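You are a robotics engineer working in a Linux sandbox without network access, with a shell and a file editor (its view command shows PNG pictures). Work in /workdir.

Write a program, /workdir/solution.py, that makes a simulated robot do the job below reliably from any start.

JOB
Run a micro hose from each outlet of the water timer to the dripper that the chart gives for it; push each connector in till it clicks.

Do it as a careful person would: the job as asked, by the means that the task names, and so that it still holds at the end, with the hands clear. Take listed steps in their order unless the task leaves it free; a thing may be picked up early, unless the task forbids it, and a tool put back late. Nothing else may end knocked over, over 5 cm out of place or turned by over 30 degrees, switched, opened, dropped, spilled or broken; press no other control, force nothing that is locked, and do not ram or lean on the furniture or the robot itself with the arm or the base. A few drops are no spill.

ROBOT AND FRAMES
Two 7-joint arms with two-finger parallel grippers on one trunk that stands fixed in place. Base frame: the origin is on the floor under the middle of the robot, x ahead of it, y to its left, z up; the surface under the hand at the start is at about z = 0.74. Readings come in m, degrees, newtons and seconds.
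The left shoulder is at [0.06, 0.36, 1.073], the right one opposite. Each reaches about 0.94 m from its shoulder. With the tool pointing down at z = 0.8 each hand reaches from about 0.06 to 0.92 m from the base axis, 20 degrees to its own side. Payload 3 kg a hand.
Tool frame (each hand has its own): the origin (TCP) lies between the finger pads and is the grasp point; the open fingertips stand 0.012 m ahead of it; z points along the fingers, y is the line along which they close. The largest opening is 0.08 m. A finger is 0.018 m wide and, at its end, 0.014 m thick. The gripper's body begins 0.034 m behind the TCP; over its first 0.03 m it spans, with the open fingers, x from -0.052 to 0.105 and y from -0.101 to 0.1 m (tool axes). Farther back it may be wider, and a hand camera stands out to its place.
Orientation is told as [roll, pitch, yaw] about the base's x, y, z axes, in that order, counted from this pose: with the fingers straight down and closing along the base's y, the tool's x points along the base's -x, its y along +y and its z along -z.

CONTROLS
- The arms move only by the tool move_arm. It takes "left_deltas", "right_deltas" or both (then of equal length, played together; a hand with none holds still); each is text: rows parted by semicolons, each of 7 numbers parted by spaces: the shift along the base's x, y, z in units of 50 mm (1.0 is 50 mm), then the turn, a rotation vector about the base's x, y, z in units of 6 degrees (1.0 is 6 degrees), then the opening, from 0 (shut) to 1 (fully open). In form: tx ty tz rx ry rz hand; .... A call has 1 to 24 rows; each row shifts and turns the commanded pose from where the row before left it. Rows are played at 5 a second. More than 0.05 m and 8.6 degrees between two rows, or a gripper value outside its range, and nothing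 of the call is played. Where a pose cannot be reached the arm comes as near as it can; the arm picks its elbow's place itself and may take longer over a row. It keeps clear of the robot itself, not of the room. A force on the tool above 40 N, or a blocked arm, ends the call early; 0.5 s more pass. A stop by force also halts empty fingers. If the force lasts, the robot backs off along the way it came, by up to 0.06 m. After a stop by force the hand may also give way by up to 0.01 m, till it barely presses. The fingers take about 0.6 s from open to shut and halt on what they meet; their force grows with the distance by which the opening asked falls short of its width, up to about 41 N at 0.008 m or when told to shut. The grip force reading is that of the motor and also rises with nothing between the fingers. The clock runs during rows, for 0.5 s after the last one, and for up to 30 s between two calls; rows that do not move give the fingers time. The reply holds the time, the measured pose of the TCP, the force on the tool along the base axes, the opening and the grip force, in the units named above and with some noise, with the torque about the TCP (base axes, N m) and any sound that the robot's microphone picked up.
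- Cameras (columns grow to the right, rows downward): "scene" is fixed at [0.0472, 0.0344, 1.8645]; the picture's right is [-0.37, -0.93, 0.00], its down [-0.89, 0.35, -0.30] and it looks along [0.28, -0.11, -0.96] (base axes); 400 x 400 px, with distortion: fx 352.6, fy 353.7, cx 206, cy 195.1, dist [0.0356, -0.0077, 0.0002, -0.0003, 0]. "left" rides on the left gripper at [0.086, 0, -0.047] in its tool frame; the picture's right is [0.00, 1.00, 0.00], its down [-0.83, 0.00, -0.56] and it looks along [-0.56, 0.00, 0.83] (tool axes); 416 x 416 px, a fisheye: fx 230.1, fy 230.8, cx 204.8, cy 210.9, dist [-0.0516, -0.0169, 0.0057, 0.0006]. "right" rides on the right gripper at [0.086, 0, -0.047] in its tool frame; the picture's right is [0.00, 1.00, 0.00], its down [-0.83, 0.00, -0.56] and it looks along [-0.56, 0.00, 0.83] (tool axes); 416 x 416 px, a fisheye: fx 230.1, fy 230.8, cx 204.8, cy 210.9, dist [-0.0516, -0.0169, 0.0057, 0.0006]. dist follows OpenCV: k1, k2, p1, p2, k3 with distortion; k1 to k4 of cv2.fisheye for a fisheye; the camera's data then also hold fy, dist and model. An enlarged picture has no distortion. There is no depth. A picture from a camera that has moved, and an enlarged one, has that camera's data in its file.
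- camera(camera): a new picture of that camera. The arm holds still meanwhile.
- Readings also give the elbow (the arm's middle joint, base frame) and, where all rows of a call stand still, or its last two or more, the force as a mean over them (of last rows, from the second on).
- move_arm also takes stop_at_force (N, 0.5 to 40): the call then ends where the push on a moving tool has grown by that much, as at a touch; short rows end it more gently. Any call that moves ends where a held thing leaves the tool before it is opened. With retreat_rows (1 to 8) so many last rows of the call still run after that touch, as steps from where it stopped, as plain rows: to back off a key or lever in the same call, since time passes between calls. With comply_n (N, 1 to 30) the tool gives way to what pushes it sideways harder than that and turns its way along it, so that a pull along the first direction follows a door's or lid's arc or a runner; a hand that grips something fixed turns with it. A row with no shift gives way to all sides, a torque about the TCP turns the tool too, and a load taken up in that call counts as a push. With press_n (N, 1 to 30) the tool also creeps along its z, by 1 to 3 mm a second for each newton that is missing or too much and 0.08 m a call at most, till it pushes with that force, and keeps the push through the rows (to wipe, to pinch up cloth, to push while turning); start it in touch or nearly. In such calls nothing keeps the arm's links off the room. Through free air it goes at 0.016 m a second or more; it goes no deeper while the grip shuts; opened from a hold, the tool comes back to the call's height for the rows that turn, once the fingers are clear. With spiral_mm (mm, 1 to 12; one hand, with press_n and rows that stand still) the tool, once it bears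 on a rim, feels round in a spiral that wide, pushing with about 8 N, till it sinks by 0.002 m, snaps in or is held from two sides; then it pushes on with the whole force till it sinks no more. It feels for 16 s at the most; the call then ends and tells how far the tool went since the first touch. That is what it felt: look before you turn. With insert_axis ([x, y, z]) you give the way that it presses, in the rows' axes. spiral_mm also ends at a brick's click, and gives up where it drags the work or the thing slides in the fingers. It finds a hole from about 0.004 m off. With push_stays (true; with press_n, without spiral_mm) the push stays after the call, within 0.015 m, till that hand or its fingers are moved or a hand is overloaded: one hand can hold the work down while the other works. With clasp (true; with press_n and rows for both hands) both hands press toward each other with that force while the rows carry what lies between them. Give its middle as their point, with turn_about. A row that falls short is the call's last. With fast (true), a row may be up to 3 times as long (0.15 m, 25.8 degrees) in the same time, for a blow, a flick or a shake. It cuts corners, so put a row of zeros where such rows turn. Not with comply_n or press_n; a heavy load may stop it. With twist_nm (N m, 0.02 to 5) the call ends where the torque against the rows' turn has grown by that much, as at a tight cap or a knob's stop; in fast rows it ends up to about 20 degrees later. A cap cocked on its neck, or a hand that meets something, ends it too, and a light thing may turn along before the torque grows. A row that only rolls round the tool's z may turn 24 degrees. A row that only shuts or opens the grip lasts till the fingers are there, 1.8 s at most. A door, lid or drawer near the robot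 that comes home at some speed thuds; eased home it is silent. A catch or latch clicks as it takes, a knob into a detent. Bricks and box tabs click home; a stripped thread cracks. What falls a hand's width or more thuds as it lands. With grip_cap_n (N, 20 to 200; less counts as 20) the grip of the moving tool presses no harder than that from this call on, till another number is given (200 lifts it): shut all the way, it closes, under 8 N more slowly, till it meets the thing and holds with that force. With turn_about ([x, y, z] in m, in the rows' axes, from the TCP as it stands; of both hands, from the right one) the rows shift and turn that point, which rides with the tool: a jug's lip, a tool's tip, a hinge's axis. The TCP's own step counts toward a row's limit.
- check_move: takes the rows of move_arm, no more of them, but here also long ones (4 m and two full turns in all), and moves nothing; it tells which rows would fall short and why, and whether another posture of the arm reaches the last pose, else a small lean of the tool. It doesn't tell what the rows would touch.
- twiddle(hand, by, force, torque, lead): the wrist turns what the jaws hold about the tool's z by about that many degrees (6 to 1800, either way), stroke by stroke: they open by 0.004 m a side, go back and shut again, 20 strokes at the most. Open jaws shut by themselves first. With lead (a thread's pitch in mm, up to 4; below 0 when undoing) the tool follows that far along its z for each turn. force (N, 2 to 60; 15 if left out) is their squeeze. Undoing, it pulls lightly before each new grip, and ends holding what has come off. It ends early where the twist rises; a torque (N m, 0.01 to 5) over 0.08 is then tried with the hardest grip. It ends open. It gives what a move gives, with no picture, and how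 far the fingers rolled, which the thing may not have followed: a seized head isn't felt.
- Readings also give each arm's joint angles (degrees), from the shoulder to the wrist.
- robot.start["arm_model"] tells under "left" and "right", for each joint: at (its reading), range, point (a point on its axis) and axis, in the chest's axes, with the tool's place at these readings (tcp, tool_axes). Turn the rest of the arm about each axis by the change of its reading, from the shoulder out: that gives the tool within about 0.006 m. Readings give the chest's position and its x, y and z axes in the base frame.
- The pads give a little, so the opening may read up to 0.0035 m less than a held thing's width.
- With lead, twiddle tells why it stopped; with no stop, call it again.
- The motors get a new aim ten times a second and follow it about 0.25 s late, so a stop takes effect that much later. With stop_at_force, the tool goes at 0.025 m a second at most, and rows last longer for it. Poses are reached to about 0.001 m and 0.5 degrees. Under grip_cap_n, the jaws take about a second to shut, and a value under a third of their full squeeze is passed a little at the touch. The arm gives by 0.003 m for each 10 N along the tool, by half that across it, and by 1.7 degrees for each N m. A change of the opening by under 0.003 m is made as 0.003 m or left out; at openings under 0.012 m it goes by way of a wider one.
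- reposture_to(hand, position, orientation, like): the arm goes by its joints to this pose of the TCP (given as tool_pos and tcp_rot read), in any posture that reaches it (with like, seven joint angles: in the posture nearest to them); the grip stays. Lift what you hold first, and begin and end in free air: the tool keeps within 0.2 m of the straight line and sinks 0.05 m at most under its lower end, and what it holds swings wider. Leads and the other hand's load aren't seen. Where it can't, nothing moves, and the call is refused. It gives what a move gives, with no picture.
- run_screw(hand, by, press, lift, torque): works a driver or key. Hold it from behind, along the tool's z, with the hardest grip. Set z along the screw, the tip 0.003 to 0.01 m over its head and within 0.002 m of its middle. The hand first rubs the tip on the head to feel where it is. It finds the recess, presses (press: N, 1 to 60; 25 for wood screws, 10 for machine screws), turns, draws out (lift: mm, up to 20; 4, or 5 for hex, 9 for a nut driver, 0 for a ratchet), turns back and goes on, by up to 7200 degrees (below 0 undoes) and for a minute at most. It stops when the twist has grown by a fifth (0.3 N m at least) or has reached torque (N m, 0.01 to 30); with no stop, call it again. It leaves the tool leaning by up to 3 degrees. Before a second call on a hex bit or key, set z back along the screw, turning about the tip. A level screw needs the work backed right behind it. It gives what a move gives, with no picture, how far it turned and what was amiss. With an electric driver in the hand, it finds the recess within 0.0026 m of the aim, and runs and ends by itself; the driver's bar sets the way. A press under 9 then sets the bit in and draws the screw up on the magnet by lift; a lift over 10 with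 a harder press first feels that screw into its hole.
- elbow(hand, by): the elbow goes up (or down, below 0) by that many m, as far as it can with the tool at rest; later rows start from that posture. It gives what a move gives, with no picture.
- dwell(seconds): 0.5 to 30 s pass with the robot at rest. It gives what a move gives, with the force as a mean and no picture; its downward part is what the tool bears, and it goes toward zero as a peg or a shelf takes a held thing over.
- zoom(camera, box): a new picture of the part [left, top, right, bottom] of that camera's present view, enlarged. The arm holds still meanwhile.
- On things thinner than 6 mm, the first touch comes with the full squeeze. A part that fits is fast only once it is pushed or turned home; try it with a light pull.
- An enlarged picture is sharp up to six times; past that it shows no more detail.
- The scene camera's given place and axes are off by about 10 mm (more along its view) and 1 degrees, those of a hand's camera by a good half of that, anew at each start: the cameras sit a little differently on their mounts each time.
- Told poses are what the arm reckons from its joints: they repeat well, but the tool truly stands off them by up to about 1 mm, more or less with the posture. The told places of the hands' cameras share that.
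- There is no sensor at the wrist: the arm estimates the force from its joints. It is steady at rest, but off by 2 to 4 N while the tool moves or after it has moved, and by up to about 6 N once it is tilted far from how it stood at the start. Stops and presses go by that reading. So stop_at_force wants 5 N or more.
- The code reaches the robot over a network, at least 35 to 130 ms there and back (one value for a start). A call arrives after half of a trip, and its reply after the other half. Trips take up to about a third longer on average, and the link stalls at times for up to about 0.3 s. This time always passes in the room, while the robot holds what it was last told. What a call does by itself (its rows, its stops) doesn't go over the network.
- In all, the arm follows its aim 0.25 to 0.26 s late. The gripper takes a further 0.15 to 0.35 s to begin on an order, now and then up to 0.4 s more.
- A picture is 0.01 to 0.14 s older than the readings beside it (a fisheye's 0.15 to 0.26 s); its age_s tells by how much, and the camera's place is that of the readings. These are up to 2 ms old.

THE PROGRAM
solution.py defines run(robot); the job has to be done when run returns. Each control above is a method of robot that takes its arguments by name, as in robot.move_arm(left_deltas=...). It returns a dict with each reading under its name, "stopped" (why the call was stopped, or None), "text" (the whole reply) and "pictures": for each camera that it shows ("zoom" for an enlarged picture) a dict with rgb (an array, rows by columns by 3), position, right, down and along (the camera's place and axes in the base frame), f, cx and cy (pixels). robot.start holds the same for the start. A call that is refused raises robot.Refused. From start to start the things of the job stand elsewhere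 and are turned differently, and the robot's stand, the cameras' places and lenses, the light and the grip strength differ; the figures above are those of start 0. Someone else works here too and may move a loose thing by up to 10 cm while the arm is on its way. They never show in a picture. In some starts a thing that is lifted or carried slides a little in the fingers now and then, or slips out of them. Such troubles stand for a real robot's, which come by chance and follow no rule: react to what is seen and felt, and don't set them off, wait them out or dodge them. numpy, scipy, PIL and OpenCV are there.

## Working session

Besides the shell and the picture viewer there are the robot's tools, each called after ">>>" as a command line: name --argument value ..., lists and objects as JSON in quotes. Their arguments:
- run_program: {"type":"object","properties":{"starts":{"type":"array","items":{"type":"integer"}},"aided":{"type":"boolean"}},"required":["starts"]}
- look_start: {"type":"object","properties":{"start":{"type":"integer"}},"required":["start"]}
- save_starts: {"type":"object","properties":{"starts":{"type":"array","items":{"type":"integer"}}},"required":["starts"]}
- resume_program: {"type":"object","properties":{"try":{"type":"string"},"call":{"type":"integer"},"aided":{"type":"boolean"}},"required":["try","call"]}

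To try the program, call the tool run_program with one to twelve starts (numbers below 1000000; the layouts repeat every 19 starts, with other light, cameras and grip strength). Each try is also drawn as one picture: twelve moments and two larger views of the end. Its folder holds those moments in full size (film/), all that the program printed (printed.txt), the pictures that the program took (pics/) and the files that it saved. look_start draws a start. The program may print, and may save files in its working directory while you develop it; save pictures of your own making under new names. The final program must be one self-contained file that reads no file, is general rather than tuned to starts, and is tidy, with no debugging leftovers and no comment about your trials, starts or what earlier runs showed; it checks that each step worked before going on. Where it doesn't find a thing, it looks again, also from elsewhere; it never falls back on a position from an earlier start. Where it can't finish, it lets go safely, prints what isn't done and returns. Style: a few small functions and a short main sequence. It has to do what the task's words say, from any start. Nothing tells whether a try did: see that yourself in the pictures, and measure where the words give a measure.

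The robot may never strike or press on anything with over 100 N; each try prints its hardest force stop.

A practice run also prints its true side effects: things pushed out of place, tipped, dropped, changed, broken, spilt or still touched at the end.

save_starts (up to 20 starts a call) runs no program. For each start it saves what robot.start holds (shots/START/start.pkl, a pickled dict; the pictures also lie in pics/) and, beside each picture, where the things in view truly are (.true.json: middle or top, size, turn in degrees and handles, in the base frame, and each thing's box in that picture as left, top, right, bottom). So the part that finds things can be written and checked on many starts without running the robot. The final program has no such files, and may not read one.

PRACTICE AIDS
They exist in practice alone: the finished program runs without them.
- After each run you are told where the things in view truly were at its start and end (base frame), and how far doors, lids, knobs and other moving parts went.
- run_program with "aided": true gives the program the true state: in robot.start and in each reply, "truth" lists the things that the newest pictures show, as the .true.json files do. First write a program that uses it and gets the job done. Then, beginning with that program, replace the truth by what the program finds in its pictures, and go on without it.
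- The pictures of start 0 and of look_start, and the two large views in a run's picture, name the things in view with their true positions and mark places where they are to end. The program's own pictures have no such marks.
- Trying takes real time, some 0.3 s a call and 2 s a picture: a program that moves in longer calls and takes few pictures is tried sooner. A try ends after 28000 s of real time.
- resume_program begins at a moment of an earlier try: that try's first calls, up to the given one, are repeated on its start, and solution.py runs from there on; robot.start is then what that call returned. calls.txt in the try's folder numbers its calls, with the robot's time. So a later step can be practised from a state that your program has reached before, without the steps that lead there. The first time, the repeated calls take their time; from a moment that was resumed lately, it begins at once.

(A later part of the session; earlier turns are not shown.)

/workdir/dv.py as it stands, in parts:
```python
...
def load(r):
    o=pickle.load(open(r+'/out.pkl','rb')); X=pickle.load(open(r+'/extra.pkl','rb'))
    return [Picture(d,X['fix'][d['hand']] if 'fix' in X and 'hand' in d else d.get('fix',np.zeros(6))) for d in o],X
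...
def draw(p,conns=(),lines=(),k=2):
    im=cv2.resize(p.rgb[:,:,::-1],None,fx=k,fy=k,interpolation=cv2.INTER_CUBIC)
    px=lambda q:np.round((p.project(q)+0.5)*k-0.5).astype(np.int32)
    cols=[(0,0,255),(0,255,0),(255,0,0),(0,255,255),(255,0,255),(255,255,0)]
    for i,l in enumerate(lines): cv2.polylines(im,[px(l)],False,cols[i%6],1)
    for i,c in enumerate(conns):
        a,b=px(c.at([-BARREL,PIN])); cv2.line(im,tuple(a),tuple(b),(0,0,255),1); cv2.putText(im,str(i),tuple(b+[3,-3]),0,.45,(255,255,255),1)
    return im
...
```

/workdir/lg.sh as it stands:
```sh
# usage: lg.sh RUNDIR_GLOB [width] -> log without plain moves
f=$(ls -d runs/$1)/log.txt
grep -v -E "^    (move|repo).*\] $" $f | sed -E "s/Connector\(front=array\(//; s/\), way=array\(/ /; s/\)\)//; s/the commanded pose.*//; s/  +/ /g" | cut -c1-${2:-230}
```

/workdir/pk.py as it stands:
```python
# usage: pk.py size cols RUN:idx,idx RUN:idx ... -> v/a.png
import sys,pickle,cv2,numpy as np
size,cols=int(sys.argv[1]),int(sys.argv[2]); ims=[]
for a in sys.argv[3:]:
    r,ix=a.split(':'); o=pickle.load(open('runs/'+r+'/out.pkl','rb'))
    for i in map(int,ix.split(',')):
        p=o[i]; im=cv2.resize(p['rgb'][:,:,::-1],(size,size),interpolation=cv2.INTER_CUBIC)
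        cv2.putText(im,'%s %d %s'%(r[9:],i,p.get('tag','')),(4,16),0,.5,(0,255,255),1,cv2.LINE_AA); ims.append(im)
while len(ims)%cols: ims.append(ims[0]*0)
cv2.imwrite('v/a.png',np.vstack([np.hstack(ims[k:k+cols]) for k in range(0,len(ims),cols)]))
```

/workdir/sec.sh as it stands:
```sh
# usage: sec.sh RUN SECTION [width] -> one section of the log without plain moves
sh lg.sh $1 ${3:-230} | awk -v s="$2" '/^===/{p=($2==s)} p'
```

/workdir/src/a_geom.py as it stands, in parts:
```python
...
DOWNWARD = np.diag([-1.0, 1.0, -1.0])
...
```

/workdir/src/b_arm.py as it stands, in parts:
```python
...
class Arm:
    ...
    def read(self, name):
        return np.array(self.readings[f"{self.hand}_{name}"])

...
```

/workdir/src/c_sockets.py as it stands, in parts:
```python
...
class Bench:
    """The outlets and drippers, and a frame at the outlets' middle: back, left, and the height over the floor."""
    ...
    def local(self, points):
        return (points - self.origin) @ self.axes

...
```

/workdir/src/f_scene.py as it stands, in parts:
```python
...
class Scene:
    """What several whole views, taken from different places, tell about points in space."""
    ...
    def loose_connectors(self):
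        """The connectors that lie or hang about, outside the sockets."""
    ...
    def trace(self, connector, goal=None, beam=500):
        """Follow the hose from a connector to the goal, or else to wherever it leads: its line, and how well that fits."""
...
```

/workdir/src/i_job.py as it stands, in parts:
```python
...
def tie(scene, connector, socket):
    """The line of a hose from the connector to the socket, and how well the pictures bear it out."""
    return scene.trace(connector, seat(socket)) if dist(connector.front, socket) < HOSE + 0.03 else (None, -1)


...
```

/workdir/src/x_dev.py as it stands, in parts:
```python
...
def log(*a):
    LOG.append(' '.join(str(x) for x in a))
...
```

>>> resume_program --try "023_start21" --call 103

```text
start 21: the program ran to its end; ended at 835 s after 359 calls; force stops 0; side effects: dw plug3a is still touched; picture: runs/027_start21/film.png
truly, at the start (base frame, m): micro hose middle [0.248, 0.149, 0.744]; hose connector middle [0.247, 0.336, 0.747], turned 180.0 degrees; hose connector middle [0.248, -0.037, 0.747], turned 180.0 degrees; micro hose middle [0.243, -0.416, 0.746]; hose connector middle [0.296, -0.242, 0.748], turned -122.0 degrees; hose connector middle [0.237, -0.601, 0.747], turned -171.0 degrees; micro hose middle [0.288, 0.09, 0.744]; hose connector middle [0.275, 0.276, 0.747], turned -177.0 degrees; hose connector middle [0.3, -0.096, 0.747], turned -177.0 degrees; micro hose middle [0.248, -0.291, 0.744]; hose connector middle [0.214, -0.107, 0.747], turned -179.0 degrees; hose connector middle [0.278, -0.477, 0.747], turned 177.0 degrees; micro hose middle [0.377, 0.126, 0.744]; hose connector middle [0.415, 0.308, 0.747], turned 168.0 degrees; hose connector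 middle [0.34, -0.057, 0.747], turned 168.0 degrees; micro hose middle [0.357, -0.355, 0.744]
truly, at the end (base frame, m): micro hose middle [0.248, 0.149, 0.744]; hose connector middle [0.247, 0.336, 0.747], turned 180.0 degrees; hose connector middle [0.248, -0.037, 0.747], turned 180.0 degrees; micro hose middle [0.254, -0.415, 0.744]; hose connector middle [0.299, -0.235, 0.748], turned 162.0 degrees; hose connector middle [0.237, -0.601, 0.748], turned 3.0 degrees; micro hose middle [0.288, 0.09, 0.744]; hose connector middle [0.275, 0.276, 0.747], turned -177.0 degrees; hose connector middle [0.3, -0.096, 0.747], turned -177.0 degrees; micro hose middle [0.557, 0.203, 0.778]; hose connector middle [0.478, 0.075, 0.808], turned 93.0 degrees; hose connector middle [0.515, 0.363, 0.748], turned 36.0 degrees; micro hose middle [0.377, 0.126, 0.744]; hose connector middle [0.415, 0.308, 0.747], turned 168.0 degrees; hose connector middle [0.34, -0.057, 0.747], turned 168.0 degrees; micro hose middle [0.357, -0.355, 0.744]
dl 0 dx 0 dy 0 seen 42 [19.1  0.1 23.7] | sunk [-0.4  1.3  6.2] rot [  1.4 -46.2  -1. ] | click 22 at [ 0.1  1.2 11. ] F [-2.  2. 22.]
dl 3 dx 0 dy 0 seen 42 [18.4 -0.  24.3] | sunk [-3.   0.3  6. ] rot [ -0.5 -48.5   0.2] | click 22 at [-2.8  0.4 10.8] F [-2. -1. 19.]
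dl -3 dx 0 dy 0 seen 41 [17.8  0.1 24.5] | sunk [0.3 1.7 5.4] rot [  1.3 -42.9  -1.3] | click 0 at [ 1.2  0.9 10.4] F [-5. -1. 30.] | regrip 14 [ 1.7 -0.2  7.4]
dl 6 dx 0 dy 0 seen 42 [18.2 -0.  23.9] | sunk [0.2 1.4 6.8] rot [  1.5 -51.9   0.4] | click 0 at [1.  1.5 7.3] F [12.  1. 28.] | regrip 18 [-2.9  0.1  8.2]
dl -6 dx 0 dy 0 seen 72 [24.8  0.2 17.5] | sunk [4.3 3.  7.2] rot [  0.  -38.2  -0.1] | click 0 at [2.2 3.  9.2] F [ 5. -4. 29.] | regrip 0 [ 2.3 -0.1  6.7] rock None
dl 0 dx 3 dy 0 seen 40 [28.2  4.3 13.9] | sunk [ 0.4 -1.6 11.4] rot [ -0.3 -45.2   0.7] | click 0 at [ 0.2 -2.1 13.3] F [-3. -2. 29.] | regrip 0 [ 2.8 -0.3  1.2] rock None
dl 0 dx -3 dy 0 seen 25 [24.5  1.3 16.3] | sunk [ 1.2  0.8 11.3] rot [  0.2 -45.3   0. ] | click 0 at [ 0.4 -1.  11.4] F [-1. -2. 30.] | regrip 0 [-3.1 -0.1  5.5] rock None
dl 0 dx 0 dy 2 seen 26 [27.7  2.7 12.5] | sunk [ 1.2 -0.4 11.5] rot [  0.  -45.6  -0.4] | click 0 at [ 0.5 -1.9 11.7] F [-1. -2. 30.] | regrip 0 [0.4 2.2 5.8] rock None
dl 0 dx 0 dy 0 seen 17 [28.1  2.2 11.1] | sunk [ 0.9 -0.  11.2] rot [ -0.6 -45.1   0.4] | click 0 at [ 0.2 -0.5 11.2] F [-4. -3. 30.] | regrip 0 [-0.7 -0.1  5.6] rock None
dl 1.5 dx 0 dy 0 seen 29 [31.4  4.6  9.3] | sunk [ 0.7 -0.  11.9] rot [ -0.4 -46.8  -0.1] | click 0 at [ 0.4 -0.  13.5] F [-1. -6. 30.] | regrip 0 [-1.  -0.3  5.2] rock None
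dl -1.5 dx 0 dy 0 seen 23 [27.4  2.9 12.4] | sunk [-0.1 -0.9 11.4] rot [  0.  -43.    0.3] | click 0 at [-0.6  0.3 13. ] F [-1. -5. 26.] | regrip 0 [0.3 0.5 5.3] rock None
dl 0 dx 5 dy 0 seen 24 [29.9  2.9 10.9] | sunk [ 0.2  0.5 11.4] rot [ -0.2 -44.9   0. ] | click 0 at [-0.4  0.6 12.3] F [ 1. -6. 30.] | regrip 0 [ 4.3 -0.1  5.6] rock None
```

```bash
cd /workdir; grep -h "^sink" runs/026_*/log.txt | sed -E 's/  +/ /g' | cut -c1-150; sh sec.sh 026_start34 D4 200 | head -12; sh sec.sh 026_start33 O2 200 | grep -E "^(ties|scene)" | head -4;  sh sec.sh 026_start36 D3 250 | grep -v -E "^(end|scene|peek)" | head -7; n=$(sh sec.sh 026_start33 O2 | grep -m1 peek | cut -d' ' -f2); m=$(sh sec.sh 026_start36 O0 | grep peek | sed -n 2p | cut -d' ' -f2);  python pk.py 440 3 026_start33:$((n-2)),$((n-1)),$n 026_start36:$((m-4)),$((m-2)),$m
```

```text
sink [-0.5003 0.3277 3.0055] [ 2. -1.8 1.7] [0.15 0.31 0.22] [-0.1409 0.1061 1.1158]
sink [-0.3003 0.6277 2.4055] [ 1.3 -1.2 10.2] [0.2 0.62 0.27] [-0.1409 0.1061 1.1158]
sink [-0.1674 -0.0408 3.3055] [ 1.7 -0.1 0.4] [ 0.23 0.54 -0.02] [0.118 0.1621 1.3261]
sink [-0.0674 -0.1408 3.1055] [ 1.1 -0.5 2.3] [ 0.21 0.53 -0.13] [0.1189 0.162 1.326 ]
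sink [-0.3 -0.2106 2.842 ] [ 5.1 -0.6 2. ] [-0.12 0.22 0.56] [0.2672 0.2769 1.3119]
sink [-0.3 -0.4106 2.242 ] [3.6 0.4 8.8] [-0.12 0.19 0.77] [0.268 0.2769 1.3111]
sink [ 0.1943 -0.6266 8.8295] [1.1 0.6 0.8] [-0.19 0.05 0.15] [0.25 0.2969 1.331 ]
sink [ 0.4943 -1.4266 8.0295] [1.9 0.1 1.7] [-0.1 0.18 0.14] [0.25 0.2969 1.331 ]
=== D4
scene [70, 71, 72, 73, 74, 75]
end [-0.1314 -0.4357 0.7472] [-0.0305 -0.9995 0.0107] 4.00
end [-0.1694 -0.0525 0.7525] [0.0108 0.9945 0.1038] 4.00
end [-0.1948 -0.4378 0.7518] [-0.0406 -0.9928 0.1129] 4.00
end [-0.1144 0.4974 0.7495] [0.0696 0.997 0.034 ] 4.00
end [-0.1229 -0.0456 0.7532] [0.0079 0.9953 0.0969] 5.00
end [-0.0115 0.3497 0.7499] [-0.885 0.3662 -0.2875] 0.03
end [-0.0775 0.1139 0.7533] [ 0.2451 -0.9599 0.1365] 5.08
end [0.1183 0.4858 0.7485] [-0.3271 0.9448 -0.019 ] 5.02
end [ 0.0776 -0.4878 0.7506] [-0.6317 -0.7718 -0.0727] 1.40
traced [-0.0115 0.3497 0.7499] [0.0699 0.1341 0.8276] 0.77
scene [122, 123, 124, 125, 126, 127]
ties [-0.0841 -0.1956 0.7498] 0.17 [0.0109 0.3768 0.7546] -0.03 [-0.1015 0.159 0.7442] -0.55
scene [129, 130, 131, 132, 133, 134]
ties [-0.0841 -0.1939 0.7505] 0.14 [0.01 0.3763 0.752 ] -0.16 [-0.1021 0.1597 0.751 ] -0.51
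=== D3
traced [-0.0785 -0.4954 0.7472] [-0.1781 -0.1456 0.7473] 0.89
refit 137 [ 0.3855, -0.6442, 0.7468] [ 0.2787, -0.9603, -0.0132] 0.78 0.83 moved [-4.4349 1.0555 -0.3527]
refit 138 [ 0.3856, -0.6438, 0.7461] [ 0.2795, -0.9599, -0.0204] 0.83 0.77 moved [ 0.0132 0.3653 -0.7017]
 move r 907.0 [0.3803, -0.6264, 0.7934] [0.2, 41.3, 106.1] F [-0.6, -3.5, 0.5] w 0.0277 q [36, 53, -57, 162, -5, -33, -103] ['right hand out of reach, approached as far as the arm can: row 1 (row 1: joint 6 at its end (1 is at the shoulder); short by
TROUBLE the right hand did not get where it should
traced [-0.0791 -0.497 0.7452] [-0.1773 -0.1487 0.7527] 0.84
```

View /workdir/v/a.png

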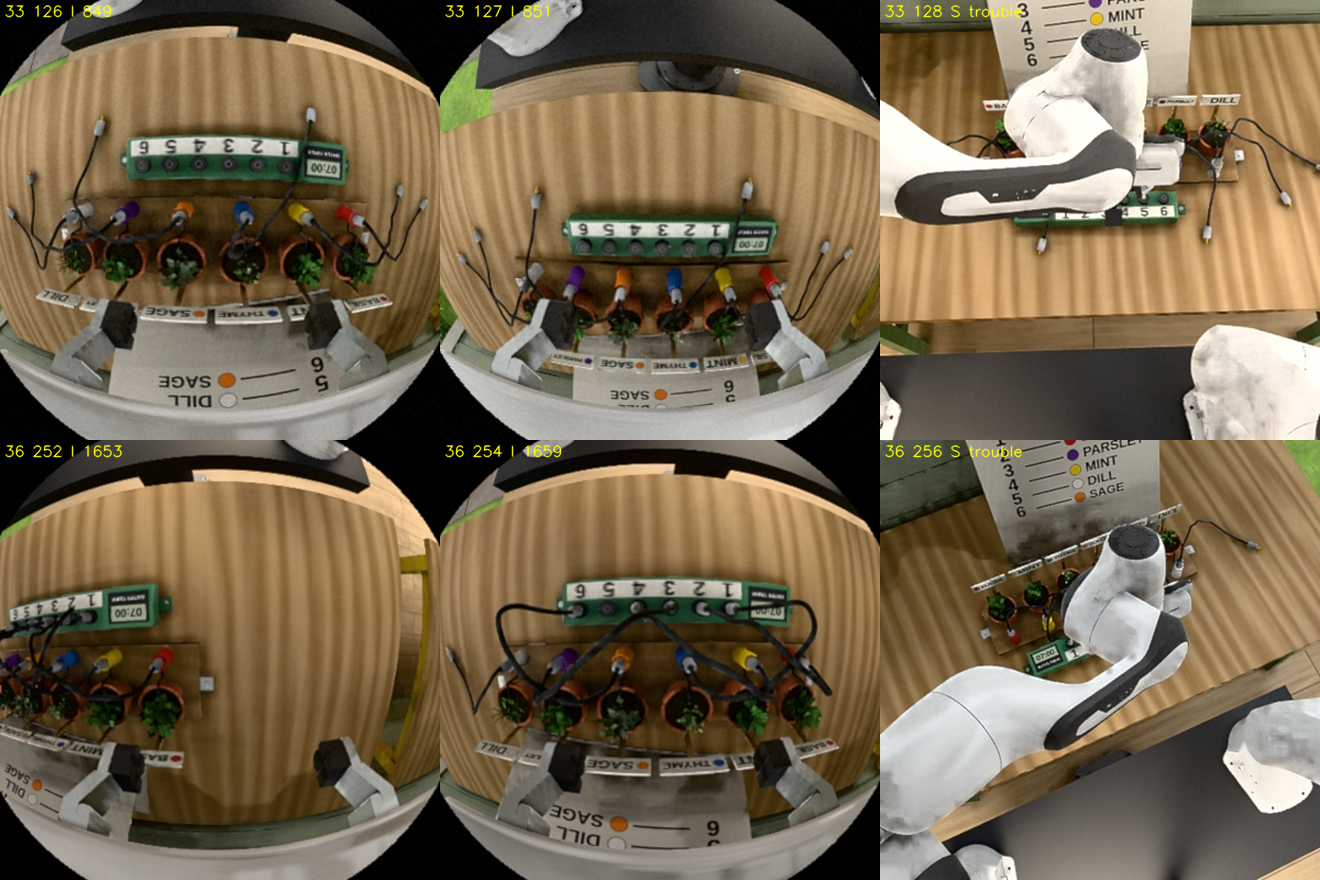

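```bash
cd /workdir; cat > t27.py <<'EOF'
exec(open('dv.py').read())
import re
rows=[]
for f in sorted(glob.glob('runs/02[36]_*/log.txt')):
    L=open(f).read().split('\n')
    for i,l in enumerate(L):
        if l.startswith('held'):
            m=[x for x in L[i-4:i] if x.startswith('    move')][-2]; v=re.findall(r'\[([^]]*)\]',m); p=eval(v[0]); r=eval(v[1])
            R=Rotation.from_euler('xyz',r,degrees=True).as_matrix()@DOWNWARD; lean=np.degrees(np.arctan2(-R[2,0],-R[2,2]))
            rows.append((lean,float(l.split(']')[1].split()[0]),p[2]))
rows=np.array(rows)
for lo,hi in((-50,-44),(-44,-40),(-40,-35),(-35,-30),(-30,-25),(-25,-18),(-18,10)):
    s=rows[(rows[:,0]>=lo)&(rows[:,0]<hi)]
    if len(s): print(lo,hi,len(s),'slant',np.percentile(s[:,1],[5,50,95]).round(0),'z',np.percentile(s[:,2],[5,50,95]).round(4))
P,X=load('runs/026_start33'); b=Bench(X['S'][:6],X['S'][6:]); sc=Scene(P[122:128],b); ls=[]
cs=sc.loose_connectors()
for c in cs:
    if abs(b.local(c.front)[1])<0.25:
        for k in (2,3):
            l,s=tie(sc,c,b.drippers[k]); print(b.local(c.front),c.way,k,round(s,2))
            if l is not None and s>-0.7: ls.append(l)
        l,s=sc.trace(c); print(' free',round(s,2),b.local(l[[5,10,15,20,30,50]]).round(3).tolist())
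cv2.imwrite('v/a.png',np.hstack([draw(P[i],cs,ls)[150:650,100:732] for i in (126,124)]))
EOF
python t27.py; sh sec.sh 026_start33 O2 200 | grep -B2 "out of reach" | head -2
```

```text
-50 -44 56 slant [44. 45. 46.] z [0.7558 0.7567 0.758 ]
-44 -40 45 slant [44. 46. 49.] z [0.7554 0.7565 0.7579]
-40 -35 13 slant [45. 48. 50.] z [0.7566 0.7583 0.7594]
-35 -30 23 slant [46. 48. 52.] z [0.7582 0.7593 0.7609]
-30 -25 15 slant [43. 48. 52.] z [0.7589 0.7604 0.7622]
-25 -18 32 slant [42. 47. 53.] z [0.76   0.7623 0.764 ]
-18 10 12 slant [45. 49. 56.] z [0.762  0.7638 0.7655]
[-0.0841 -0.1956  0.7498] [-0.9757  0.1183 -0.1843] 2 0.17
[-0.0841 -0.1956  0.7498] [-0.9757  0.1183 -0.1843] 3 0.87
 free 0.75 [[-0.026, -0.204, 0.764], [0.004, -0.212, 0.779], [0.031, -0.217, 0.798], [0.054, -0.205, 0.82], [0.079, -0.155, 0.858], [0.071, -0.047, 0.826]]
[-0.1015  0.159   0.7442] [-0.8069  0.2568 -0.532 ] 2 -0.55
[-0.1015  0.159   0.7442] [-0.8069  0.2568 -0.532 ] 3 0.42
 free 0.37 [[-0.052, 0.142, 0.774], [-0.021, 0.131, 0.781], [0.012, 0.124, 0.779], [0.042, 0.108, 0.783], [0.09, 0.067, 0.808], [0.159, -0.045, 0.81]]
ties [-0.0849 -0.1962 0.7484] 0.18 [-0.1003 0.1586 0.7445] -0.16 [0.0123 0.3782 0.7491] 0.07 [ 0.2061 -0.0267 0.8415] 0.22
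blocked there is no room to take the connector
```

View /workdir/v/a.png

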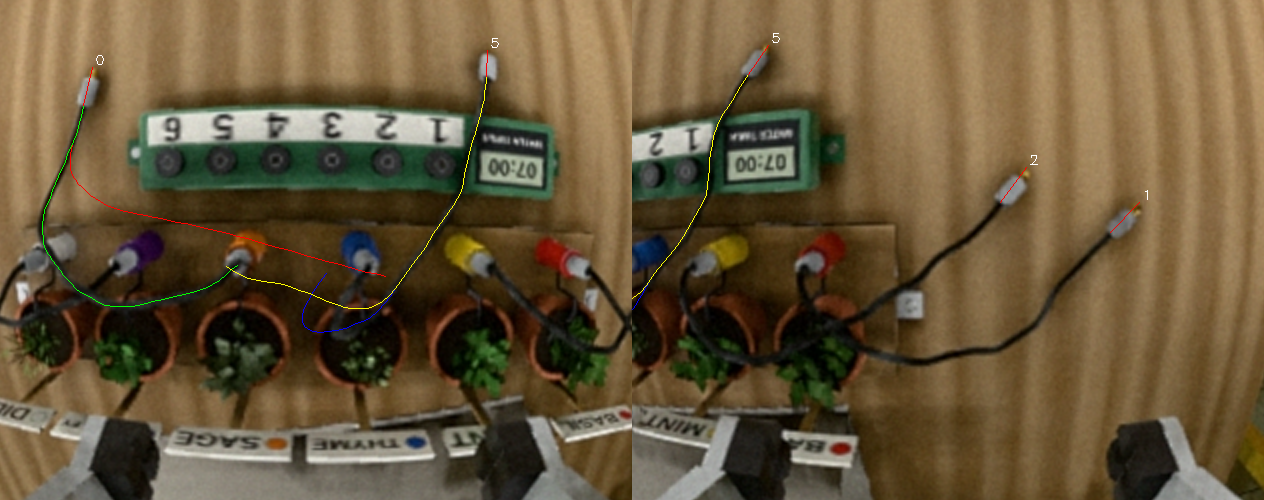

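```bash
cd /workdir && wc -l src/*.py && cat src/a_geom.py src/b_arm.py
```

```text
  151 src/a_geom.py
  167 src/b_arm.py
  136 src/c_sockets.py
   63 src/d_survey.py
   48 src/e_chart.py
  118 src/f_scene.py
   79 src/g_fit.py
  228 src/h_hands.py
  167 src/i_job.py
   42 src/x_dev.py
 1199 total
"""Run a micro hose from each outlet of the water timer to the dripper that the chart gives for it."""
from contextlib import suppress
from dataclasses import dataclass
from itertools import product

import cv2
import numpy as np
from scipy import ndimage
from scipy.optimize import least_squares, linear_sum_assignment
from scipy.spatial.transform import Rotation

# ---------------------------------------------------------------- measures (m)
TABLE = 0.74
OUTLET_TOP, OUTLET_PITCH = 0.044, 0.042
DRIPPER_TOP, DRIPPER_PITCH = 0.060, 0.090
BARREL_R, BARREL, PIN_R, PIN = 0.0074, 0.026, 0.0034, 0.011
HOSE_R, HOSE = 0.003, 0.343
JAW = 0.08
CAMERA_AT = np.array([0.0858, 0.0, -0.0474])
CAMERA_AXES = np.array([[0, -0.8268, -0.5625], [1, 0, 0], [0, -0.5625, 0.8268]])
UP = np.array([0.0, 0.0, 1.0])
DOWNWARD = np.diag([-1.0, 1.0, -1.0])
HANDS = ("left", "right")


class Trouble(Exception):
    """A step did not work."""


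class Blocked(Trouble):
    """A connector cannot be taken as it lies."""


class Unseen(Trouble):
    """A connector is not found where it was."""


# ---------------------------------------------------------------- geometry
def unit(v):
    v = np.asarray(v, float)
    return v / np.maximum(np.linalg.norm(v, axis=-1, keepdims=True), 1e-12)


def dist(a, b):
    return np.linalg.norm(np.asarray(a) - b, axis=-1)


def turn(axis, degrees):
    return Rotation.from_rotvec(unit(axis) * np.radians(degrees)).as_matrix()


def heading(v):
    return np.degrees(np.arctan2(v[1], v[0]))


def pitch(v):
    return np.degrees(np.arcsin(v[2]))


def towards(degrees):
    return np.array([np.cos(np.radians(degrees)), np.sin(np.radians(degrees)), 0.0])


def wrap(degrees):
    return (degrees + 180) % 360 - 180


def attitude(yaw, lean=0.0):
    """Tool axes; the fingers point down and, by lean degrees, away from the camera's side."""
    return turn(UP, yaw) @ turn([0, 1, 0], -lean) @ DOWNWARD


def at_height(p, z):
    return np.array([p[0], p[1], z])


def raised(pose, by):
    return pose[0] + by * UP, pose[1], pose[2]


def camera_pose(position, yaw, lean):
    """The hand's pose that puts its camera at the position."""
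    return position - attitude(yaw, lean) @ CAMERA_AT, yaw, lean


class Picture:
    """A picture with its camera; fix is the camera's true offset (shift, turn) from its told place."""

    def __init__(self, data, fix):
        self.data, self.fix = data, fix
        self.rgb = data.get("rgb")
        self.focal = np.array([data["f"], data.get("fy", data["f"])])
        self.middle = np.array([data["cx"], data["cy"]])
        self.fisheye = data.get("model") == "fisheye"
        self.told_axes = np.stack([data["right"], data["down"], data["along"]], 1)

    @property
    def position(self):
        return self.data["position"] + self.told_axes @ self.fix[:3]

    @property
    def axes(self):
        return self.told_axes @ Rotation.from_rotvec(self.fix[3:]).as_matrix()

    def _bend(self, angle):
        return 1 + sum(k * angle ** (2 * i + 2) for i, k in enumerate(self.data["dist"]))

    def project(self, points):
        c = (np.asarray(points) - self.position) @ self.axes
        if self.fisheye:
            r = np.maximum(np.linalg.norm(c[..., :2], axis=-1), 1e-9)
            angle = np.minimum(np.arctan2(r, c[..., 2]), 1.5)
            scale = angle * self._bend(angle) / r
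        else:
            scale = 1 / np.maximum(c[..., 2], 1e-6)
        return self.middle + self.focal * c[..., :2] * scale[..., None]

    def rays(self, pixels):
        xy = (np.asarray(pixels) - self.middle) / self.focal
        if self.fisheye:
            r = angle = np.maximum(np.linalg.norm(xy, axis=-1, keepdims=True), 1e-9)
            for _ in range(12):
                angle = r / self._bend(angle)
            xy = xy * np.tan(angle) / r
        return unit(np.concatenate([xy, np.ones_like(xy[..., :1])], -1)) @ self.axes.T

    def on_level(self, pixels, z):
        d = self.rays(pixels)
        return self.position + d * ((z - self.position[2]) / d[..., 2:])

    def sample(self, points):
        """Colours (0..1) at a grid of points, and which of them lie in the picture."""
        uv = self.project(points).astype(np.float32)
        rgb = cv2.remap(self.rgb, uv[..., 0], uv[..., 1], cv2.INTER_CUBIC, borderMode=cv2.BORDER_REPLICATE)
        return rgb.astype(np.float32) / 255, (uv.min(-1) >= 0) & (uv.max(-1) <= self.rgb.shape[0] - 1)


class Grid:
    """A level grid of points; rows run along the given heading, columns to its left."""

    def __init__(self, centre, half, step, yaw=0.0):
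        self.centre, self.step = np.asarray(centre, float), step
        self.axes = np.stack([towards(yaw), towards(yaw + 90)])
        self.half = np.round(np.broadcast_to(half, 2) / step).astype(int)
        self.points = self.point(np.moveaxis(np.indices(2 * self.half + 1), 0, -1))

    def point(self, cell):
        return self.centre + (np.asarray(cell) - self.half) * self.step @ self.axes

    def cell(self, point):
        return (np.asarray(point) - self.centre) @ self.axes.T / self.step + self.half


# ---------------------------------------------------------------- arms
SHOULDER, WRIST = np.array([0.06, 0.36, 1.073]), 0.207
ELBOW_UP = [10, -10, 10, 130, 0, 55, 0]
ELBOW_IN = [-80, -65, 118, 135, 100, 40, -80]
ELBOW_OUT = [-35, 50, 65, 135, -100, 45, 40]


class Arm:
    """One arm with its gripper and camera. A pose is (position, yaw, lean); all arms share the latest readings."""

    def __init__(self, robot, hand, readings):
        self.robot, self.hand, self.readings = robot, hand, readings
        self.side = 1 if hand == "left" else -1
        self.shoulder, self.fix, self.other = SHOULDER * [1, self.side, 1], np.zeros(6), None
        self.lens = robot.camera(camera=hand)["pictures"][hand]
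        self.opening, self.pose = JAW, (None, 0.0, 0.0)
        self.take_stock()

    def read(self, name):
        return np.array(self.readings[f"{self.hand}_{name}"])

    @property
    def frame(self):
        turned = Rotation.from_euler("xyz", self.read("tcp_rot"), degrees=True).as_matrix()
        return self.read("tool_pos"), turned @ DOWNWARD

    def take_stock(self):
        """Go on from where the tool really is."""
        position, self.axes = self.frame
        yaw = self.pose[1] + wrap(heading(self.axes[:, 1]) - 90 - self.pose[1])
        self.pose = position, yaw, np.degrees(np.arctan2(-self.axes[2, 0], -self.axes[2, 2]))

    def twist(self, position, yaw):
        """About how far the last joint is from the middle of its range."""
        return wrap(yaw - heading(position - self.shoulder) + 45 * self.side)

    def posed(self, position, yaw, lean):
        """That pose, with its heading counted as the wrist can turn there."""
        return position, heading(position - self.shoulder) - 45 * self.side + self.twist(position, yaw), lean

    def span(self, position, yaw, lean):
        """The level way from the shoulder to the wrist in that pose."""
        return at_height(position - WRIST * attitude(yaw, lean)[:, 2] - self.shoulder, 0)

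    def reaches(self, pose):
        """Whether the arm is at ease in that pose, and nearly upright over it, and clear of the other shoulder."""
        position, yaw, lean = pose
        spans = dist([self.span(*pose), self.span(position, yaw, max(lean, -15))], 0)
        clear = dist(self.other.span(*pose), 0) > 0.22 + abs(lean) / 500
        return clear and 0.265 < spans.min() and spans.max() < 0.79 and abs(self.twist(position, yaw)) < 140

    def within_reach(self, pose):
        """That pose, shifted towards or away from the shoulder as far as need be."""
        span = self.span(*pose)
        return pose[0] + unit(span) * np.clip(dist(span, 0), 0.3, 0.74) - span, pose[1], pose[2]

    def call(self, control, **arguments):
        reply = getattr(self.robot, control)(**arguments)
        self.readings.update(reply)
        return reply

    def rows(self, poses, step, degrees):
        """The rows that lead from the present pose through the poses."""
        rows, before, axes = [], np.hstack(self.pose), self.axes
        for pose in map(np.hstack, poses):
            n = int(max(1, np.ceil(dist(pose[:3], before[:3]) / step), np.ceil(dist(pose[3:], before[3:]) / degrees)))
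            for between in np.linspace(before, pose, n + 1)[1:]:
                spin = Rotation.from_matrix(attitude(*between[3:]) @ axes.T).as_rotvec(degrees=True)
                rows.append([*(pose - before)[:3] / n / 0.05, *spin / 6, self.opening / JAW])
                axes = attitude(*between[3:])
            before = pose
        return [" ".join(f"{v:.5f}" for v in row) for row in rows]

    def can(self, *poses):
        reply = self.robot.check_move(**{self.hand + "_deltas": ";".join(self.rows(poses, 1.0, 60))})
        if "would fall short" in reply["text"]: log('cannot', self.hand, [np.hstack(p).round(2).tolist() for p in poses], reply["text"][:420].replace('\n', ' '))  # dev
        return "would fall short" not in reply["text"]

    def move(self, *poses, opening=None, step=0.035, rest=1, **options):
        """Go through the poses; returns whether the last one was reached."""
        self.opening = self.opening if opening is None else opening
        for pose in poses or [self.pose]:
            rows, stopped = self.rows([pose] * (1 + rest), step, 7), None
            while rows and not stopped:
                stopped = self.call("move_arm", **{self.hand + "_deltas": ";".join(rows[:24])}, **options)["stopped"]
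                rows = rows[24:]
            self.pose = pose
            self.take_stock()
            if stopped:
                return False
        return dist(self.pose[0], pose[0]) < 0.004 and np.trace(self.axes.T @ attitude(*pose[1:])) > 2.997

    def must(self, *poses, **options):
        if not self.move(*poses, **options):
            raise Trouble(f"the {self.hand} hand did not get where it should")

    def grip(self, opening):
        self.move(opening=opening, rest=0)

    def press(self, force, rows=("0 0 0 0 0 0 0",) * 3, **options):
        """Push straight down with that force through the rows; returns whether something clicked."""
        deltas = {self.hand + "_deltas": ";".join(rows)}
        reply = self.call("move_arm", **deltas, press_n=force, insert_axis=[0, 0, -1], **options)
        self.take_stock()
        return "snap" in str(reply.get("heard"))

    def aim_at(self, point, distance, yaw, lean):
        """Bring the camera to look at the point from that distance."""
        sight_line = attitude(yaw, lean) @ CAMERA_AXES @ unit([0, -0.2, 1])
        self.move(camera_pose(point - distance * sight_line, yaw, lean), rest=2)

    def rise(self, z=1.05):
        position, yaw, lean = self.pose
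        if position[2] < z - 0.01:
            self.move((at_height(position, z), yaw, lean), rest=0)

    def reposture(self, pose, like):
        """Go to the pose by the joints, with these as near as may be to the given angles; returns whether it went."""
        angles = Rotation.from_matrix(attitude(*pose[1:]) @ DOWNWARD).as_euler("xyz", degrees=True)
        try:
            self.call("reposture_to", hand=self.hand, position=pose[0].tolist(), orientation=angles.tolist(), like=like)
        except self.robot.Refused:
            log('refused', sys.exc_info()[1])  # dev
            return False
        self.pose = pose
        self.take_stock()
        return True

    def travel(self, pose, *onward, **options):
        """Go to a pose high in the air, in a posture from which the onward poses can be reached."""
        if self.can(pose, *onward) and self.move(pose, **options):
            return
        for like in (ELBOW_UP, ELBOW_IN, ELBOW_OUT):
            log('travel', like)  # dev
            if self.reposture(pose, like) and self.can(pose, *onward) and self.move(pose, **options):
                return
        raise Blocked(f"a place is out of the {self.hand} arm's reach")

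    def park(self):
        """Get the empty hand out of the way, with the elbow up."""
        home = np.array([0.32, self.side * 0.66, 1.1]), 0, 0
        self.rise()
        with suppress(Blocked):
            self.travel(home, opening=JAW)
            self.reposture(home, ELBOW_UP)

    def look(self, points=None, margin=0.0, in_tool=False):
        """A picture of the whole view, or an enlarged one of the points and a margin round them.

        With in_tool, the points and the picture's camera are in the tool's frame.
        """
        if points is None:
            return Picture(self.robot.camera(camera=self.hand)["pictures"][self.hand], self.fix)
        position, axes = (np.zeros(3), np.eye(3)) if in_tool else self.frame
        mount = dict(zip(("right", "down", "along"), (axes @ CAMERA_AXES).T), position=position + axes @ CAMERA_AT)
        camera, points = Picture({**self.lens, **mount}, self.fix), np.atleast_2d(points)
        uv = camera.project(points)
        pad = camera.focal[0] * np.arctan(margin / dist(points, camera.position))[:, None]
        low, high = (uv - pad).min(0), (uv + pad).max(0)
        size = len(camera.rgb)
        half = np.clip((high - low).max() / 2, size / 12, size / 3)
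        middle = np.clip((low + high) / 2, half, size - half)
        box = [float(v) for v in (*(middle - half), *(middle + half))]
        data = self.robot.zoom(camera=self.hand, box=box)["pictures"]["zoom"]
        return Picture({**data, **mount} if in_tool else data, self.fix)
```

```bash
cd /workdir && cat src/h_hands.py
```

```text
# ---------------------------------------------------------------- taking and plugging
def box_points(xs, ys, zs):
    return np.array(list(product(*[np.linspace(a, b, int((b - a) / 0.012) + 2) for a, b in (xs, ys, zs)])))


HAND_POINTS = np.vstack([box_points((-0.009, 0.009), (-0.03, 0.03), (-0.034, 0.008)),
                         box_points((-0.021, 0.021), (-0.103, 0.103), (-0.1, -0.034)),
                         box_points((-0.051, -0.029), (-0.016, 0.016), (-0.08, -0.045)),
                         box_points((0.02, 0.106), (-0.018, 0.018), (-0.083, -0.047)),
                         box_points((-0.055, 0.055), (-0.055, 0.055), (-0.26, -0.1))])
GRIP_OPEN, GIVE = 0.028, 0.00033
ROCKING = [(0, 2), (3, 4), (-3, 7), (3, 1), (-3, -2), (3, -5), (0, 3)]
RANDOM = np.random.default_rng(0)
GRIPPED = Connector(np.array([0.0074, 0.0, 0.0194]), unit([1, 0, 1]))


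def fits(bench, pose):
    """Whether the hand, in that pose, stays off the fixed things."""
    position, yaw, lean = pose
    return bench.free(position + HAND_POINTS @ attitude(yaw, lean).T).all()


def clutter(scene, pose, radius):
    """How much of the room for the fingertips, beside a thing of that radius, is taken up (0..1)."""
    position, yaw, _ = pose
    aside = radius + np.arange(0.005, 0.022, 0.003)
    spots = np.array(list(product(np.arange(-0.012, 0.0121, 0.003), [*aside, *-aside], [-0.011])))
    return scene.shows(NOT_WOOD, position + spots @ turn(UP, yaw).T).mean()


def grip_pose(arm, bench, connector, lean=None):
    """The pose that takes a connector by the back of its barrel, slanting from its hose's side."""
    yaw, lean = heading(-connector.way), lean or max(-45.5, -45 - pitch(connector.way))
    position = connector.front - attitude(yaw, lean) @ GRIPPED.front
    return arm.posed(at_height(position, max(position[2], bench.table + 0.016)), yaw, lean)


def sink_to(arm, pose):
    """Come down to the pose, feeling for things under the hand."""
    arm.must(raised(pose, 0.016), step=0.015, rest=0)
    for _ in range(2):
        arm.move(pose, step=0.008, stop_at_force=10)
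        if arm.pose[0][2] < pose[0][2] + 0.002:
            return
        log('sink', (arm.pose[0] - pose[0]) * 1000, arm.read('force'), arm.read('torque'), arm.read('elbow'))  # dev
    raise Blocked("something lies under the hand")


def refit(pictures, guess):
    """A connector that lies about, from close pictures of it."""
    connector, pin, barrel = fit_connector(pictures, guess, 0.009)
    log('refit', pictures[0].index, connector, '%.2f %.2f' % (pin, barrel), 'moved', (connector.front - guess.front) * 1000)  # dev
    if pin + barrel < 0.8:
        raise Unseen("the connector is not as it was seen")
    return connector


def take(arm, bench, connector):
    """Grip a connector, looking at it again on the way down."""
    position, yaw, lean = pose = grip_pose(arm, bench, connector)
    overhead = position + 0.11 * UP, yaw, -15
    arm.rise()
    arm.travel((at_height(position, 1.05), yaw, -15), overhead, raised(pose, 0.06), pose, opening=GRIP_OPEN)
    arm.must(overhead)
    above = arm.look(connector.at(-0.007), 0.04)
    connector = refit([above], connector)
    arm.must(raised(grip_pose(arm, bench, connector, lean), 0.04), step=0.015)
    connector = refit([arm.look(connector.at(-0.007), 0.032), above], connector)
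    _, _, lean = pose = grip_pose(arm, bench, connector)
    if not fits(bench, pose) or pitch(connector.way) > 8:
        raise Blocked("the connector lies badly")
    sink_to(arm, pose)
    position = grip_pose(arm, bench, refit([arm.look(connector.at(-0.007), 0.028)], connector), lean)[0]
    if dist(position, arm.pose[0]) > 0.002:
        arm.move((position, *arm.pose[1:]), step=0.008, stop_at_force=10)
    arm.grip(0)


def slant(held):
    """The lean of the hand that makes the held connector's pin point down."""
    return np.degrees(np.arctan2(held.way[0], held.way[2]))


def holds(arm):
    return 0.0105 < arm.read("grip_width") < 0.0165


def measure_held(arm):
    """Lift the gripped connector a little and see, against the table, where it is in the tool's frame."""
    position, yaw, lean = arm.pose
    arm.must((position + 0.06 * UP, yaw, min(lean, -20)), step=0.015)
    picture = arm.look(GRIPPED.at(0.002), 0.019, in_tool=True)
    held, pin, barrel = fit_connector([picture], GRIPPED, 0.006, shown=0.008)
    log('held', picture.index, held.at(PIN) * 1000, '%.1f' % slant(held), '%.2f %.2f' % (pin, barrel), arm.read('grip_width'))  # dev
    if pin < 0.5 or not holds(arm) or not 25 < slant(held) < 55:
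        raise Trouble("the connector is not held well")
    return held


def follow_held(arm, held):
    """The held connector again, from its pin alone, in case it has slid in the fingers."""
    picture = arm.look(held.at(0.002), 0.019, in_tool=True)
    now, pin, _ = fit_outline([picture], held, 0.005, 0.001, 0.01)
    sight_line = unit(held.front - picture.position)
    shift = now.front - held.front
    log('slid', picture.index, shift @ picture.axes * 1000, '%.2f' % pin, arm.read('grip_width'))  # dev
    shift -= np.clip(shift @ sight_line, -0.005, 0.005) * sight_line
    if pin < 0.4 or not holds(arm) or (held.front + shift) @ held.way < 0.0145:
        raise Trouble("the connector has slid in the fingers")
    return Connector(held.front + shift, held.way)


def plug_pose(held, socket, yaw):
    """The pose that sets the held connector's pin upright on the socket."""
    lean = min(slant(held), 47)
    return socket - attitude(yaw, lean) @ (held.at(PIN) * [1, 0, 1]), yaw, lean


def hover(arm, pose):
    """Go to just over the pose, if the arm can; leaning too far first leaves the wrist room for the push."""
    position, yaw, lean = pose
    for spare in (7, 2):
        way = (position + 0.04 * UP, yaw, lean + spare), raised(pose, 0.03)
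        if arm.can(*way, (position - 0.02 * UP, yaw, lean + 2)):
            return arm.move(*way, step=0.02)
    return False


def push_in(arm, held, pose):
    """Feel for the hole under the pin, then press and rock the connector home; returns whether it clicked."""
    position, yaw, lean = pose
    clicked = arm.move(raised(pose, 0.003), step=0.01) and arm.press(10, spiral_mm=4)
    log('sunk', (pose[0] - arm.pose[0]) * 1000, '%.1f' % (arm.pose[2] - pose[2]), clicked)  # dev
    for twist, tip in ROCKING:
        if not clicked and 0.002 < position[2] - arm.pose[0][2] < PIN + 0.004:
            rows = arm.rows([(arm.pose[0], yaw + twist, lean + tip)] * 5, 1.0, 2)
            clicked = arm.press(30, rows, turn_about=(arm.axes @ held.at(PIN / 2)).tolist())
            log('pushed', (pose[0] - arm.pose[0]) * 1000, '%.1f' % (arm.pose[2] - pose[2]), clicked, arm.read('force'))  # dev
    arm.move(raised(arm.pose, GIVE * max(arm.read("force")[2], 0)), step=0.005)
    log('eased', arm.read('force'))  # dev
    if not clicked:
        arm.look(pose[0] + attitude(*pose[1:]) @ GRIPPED.at(PIN), 0.02)  # dev
        arm.move(raised(arm.pose, 0.03), step=0.005)
    return clicked


def let_go(arm):
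    """Open the fingers a little, draw them back along themselves and stand the hand upright."""
    arm.grip(0.024)
    position, yaw, lean = arm.pose
    arm.move((position - 0.05 * attitude(yaw, lean)[:, 2], yaw, lean), step=0.012, rest=0)
    back = position - 0.08 * towards(yaw)
    arm.move((at_height(back, 0.93), yaw, 15), (at_height(back, 1.05), yaw, 0), step=0.025, rest=0)


def views(arm, bench, lefts):
    """Whole views from over the timer and from over the table's front, at each distance to the arm's side."""
    pictures = []
    arm.rise()
    for left, (back, z, lean) in product(lefts, [(-0.01, 1.12, -20), (-0.2, 1.1, -10)]):
        place = bench.point(back, arm.side * left, z) + RANDOM.uniform(-0.015, 0.015, 3)
        with suppress(Blocked):
            arm.travel(arm.within_reach(camera_pose(place, bench.yaw, lean)), opening=JAW, rest=2)
        pictures.append(arm.look())
    return pictures


def look_over(arm, bench):
    """The scene on the whole table; the other arm helps and then gets out of the way."""
    pictures = views(arm.other, bench, [0.32])
    arm.other.park()
    pictures += views(arm, bench, [0.32, 0.0])
    log('scene', [p.index for p in pictures])  # dev
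    return Scene(pictures, bench)


# ---------------------------------------------------------------- laying a hose out
def clear_place(arm, scene, anchor, radii, wish):
    """A connector as it could lie on bare table, pointing away from the anchor, as near to the wish as may be."""
    bench, options = scene.bench, []
    for radius, angle in product(radii, range(0, 360, 2)):
        place = Connector(at_height(anchor, bench.table + BARREL_R) + radius * towards(angle), towards(angle))
        back, left, _ = bench.local(place.front)
        position, yaw, lean = pose = grip_pose(arm, bench, place)
        if -0.2 < back < 0.1 and -0.15 < arm.side * left < 0.6 and arm.reaches(pose):
            if fits(bench, pose) and fits(bench, (position + 0.012 * towards(bench.yaw), yaw, lean)):
                patch = Grid(at_height(place.at(-0.025), bench.table + 0.004), (0.05, 0.035), 0.004, angle).points
                risk = 2 * scene.shows(NOT_WOOD, patch).mean() + 3 * max(-0.16 - back, 0)
                options.append((dist(place.front, wish) + risk, place))
    if not options:
        raise Trouble("no clear place on the table")
    return min(options, key=lambda option: option[0])[1]


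def pinch_poses(arm, scene, connector, line, place):
    """Where to pinch a hose from above, as near to its connector as there is room, and where to set it down."""
    bench, options = scene.bench, []
    line = np.vstack([connector.at([0, -0.01, -0.02]), line[1:]])
    for i, flip, skew in product(range(1, 36), (0, 180), (0, -30, 30)):
        way, behind = unit(line[i - 1] - line[i + 1]), dist(line[1:i + 1], line[:i]).sum()
        radius, lowest = (BARREL_R, 0.016) if i < 4 else (HOSE_R, 0.0135)
        up = arm.posed(at_height(line[i], max(line[i][2], bench.table + lowest)), heading(way) + flip + skew, 0)
        down = arm.posed(place.at(-behind) + (0.008 + 0.3 * behind) * UP, heading(place.way) + flip, 0)
        if abs(way[2]) < 0.7 and all(fits(bench, pose) and arm.reaches(pose) for pose in (up, down)):
            awkward = abs(up[1] - down[1]) + abs(arm.twist(*up[:2])) + 6 * abs(skew)
            options.append((10 * clutter(scene, up, radius) + 4 * behind + awkward / 900, up, down))
    if not options:
        raise Trouble("a hose lies out of reach")
    return min(options, key=lambda option: option[0])[1:]


def lay_out(arm, scene, connector, line, place):
    """Pinch a hose and lay its end at the place."""
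    up, down = pinch_poses(arm, scene, connector, line, place)
    log('lay_out', scene.bench.local(connector.front), scene.bench.local(up[0]), up[1], '->', scene.bench.local(down[0]), down[1])  # dev
    height = max(up[0][2], down[0][2]) + 0.06
    way = [(at_height(position, height), yaw, 0) for position, yaw, _ in (up, down)]
    arm.rise()
    arm.travel((at_height(up[0], 1.05), *up[1:]), up, *way, down, opening=GRIP_OPEN)
    arm.must(way[0])
    sink_to(arm, up)
    arm.grip(0)
    arm.must(*way, step=0.02)
    sink_to(arm, down)
    arm.grip(GRIP_OPEN)
    arm.rise()
```

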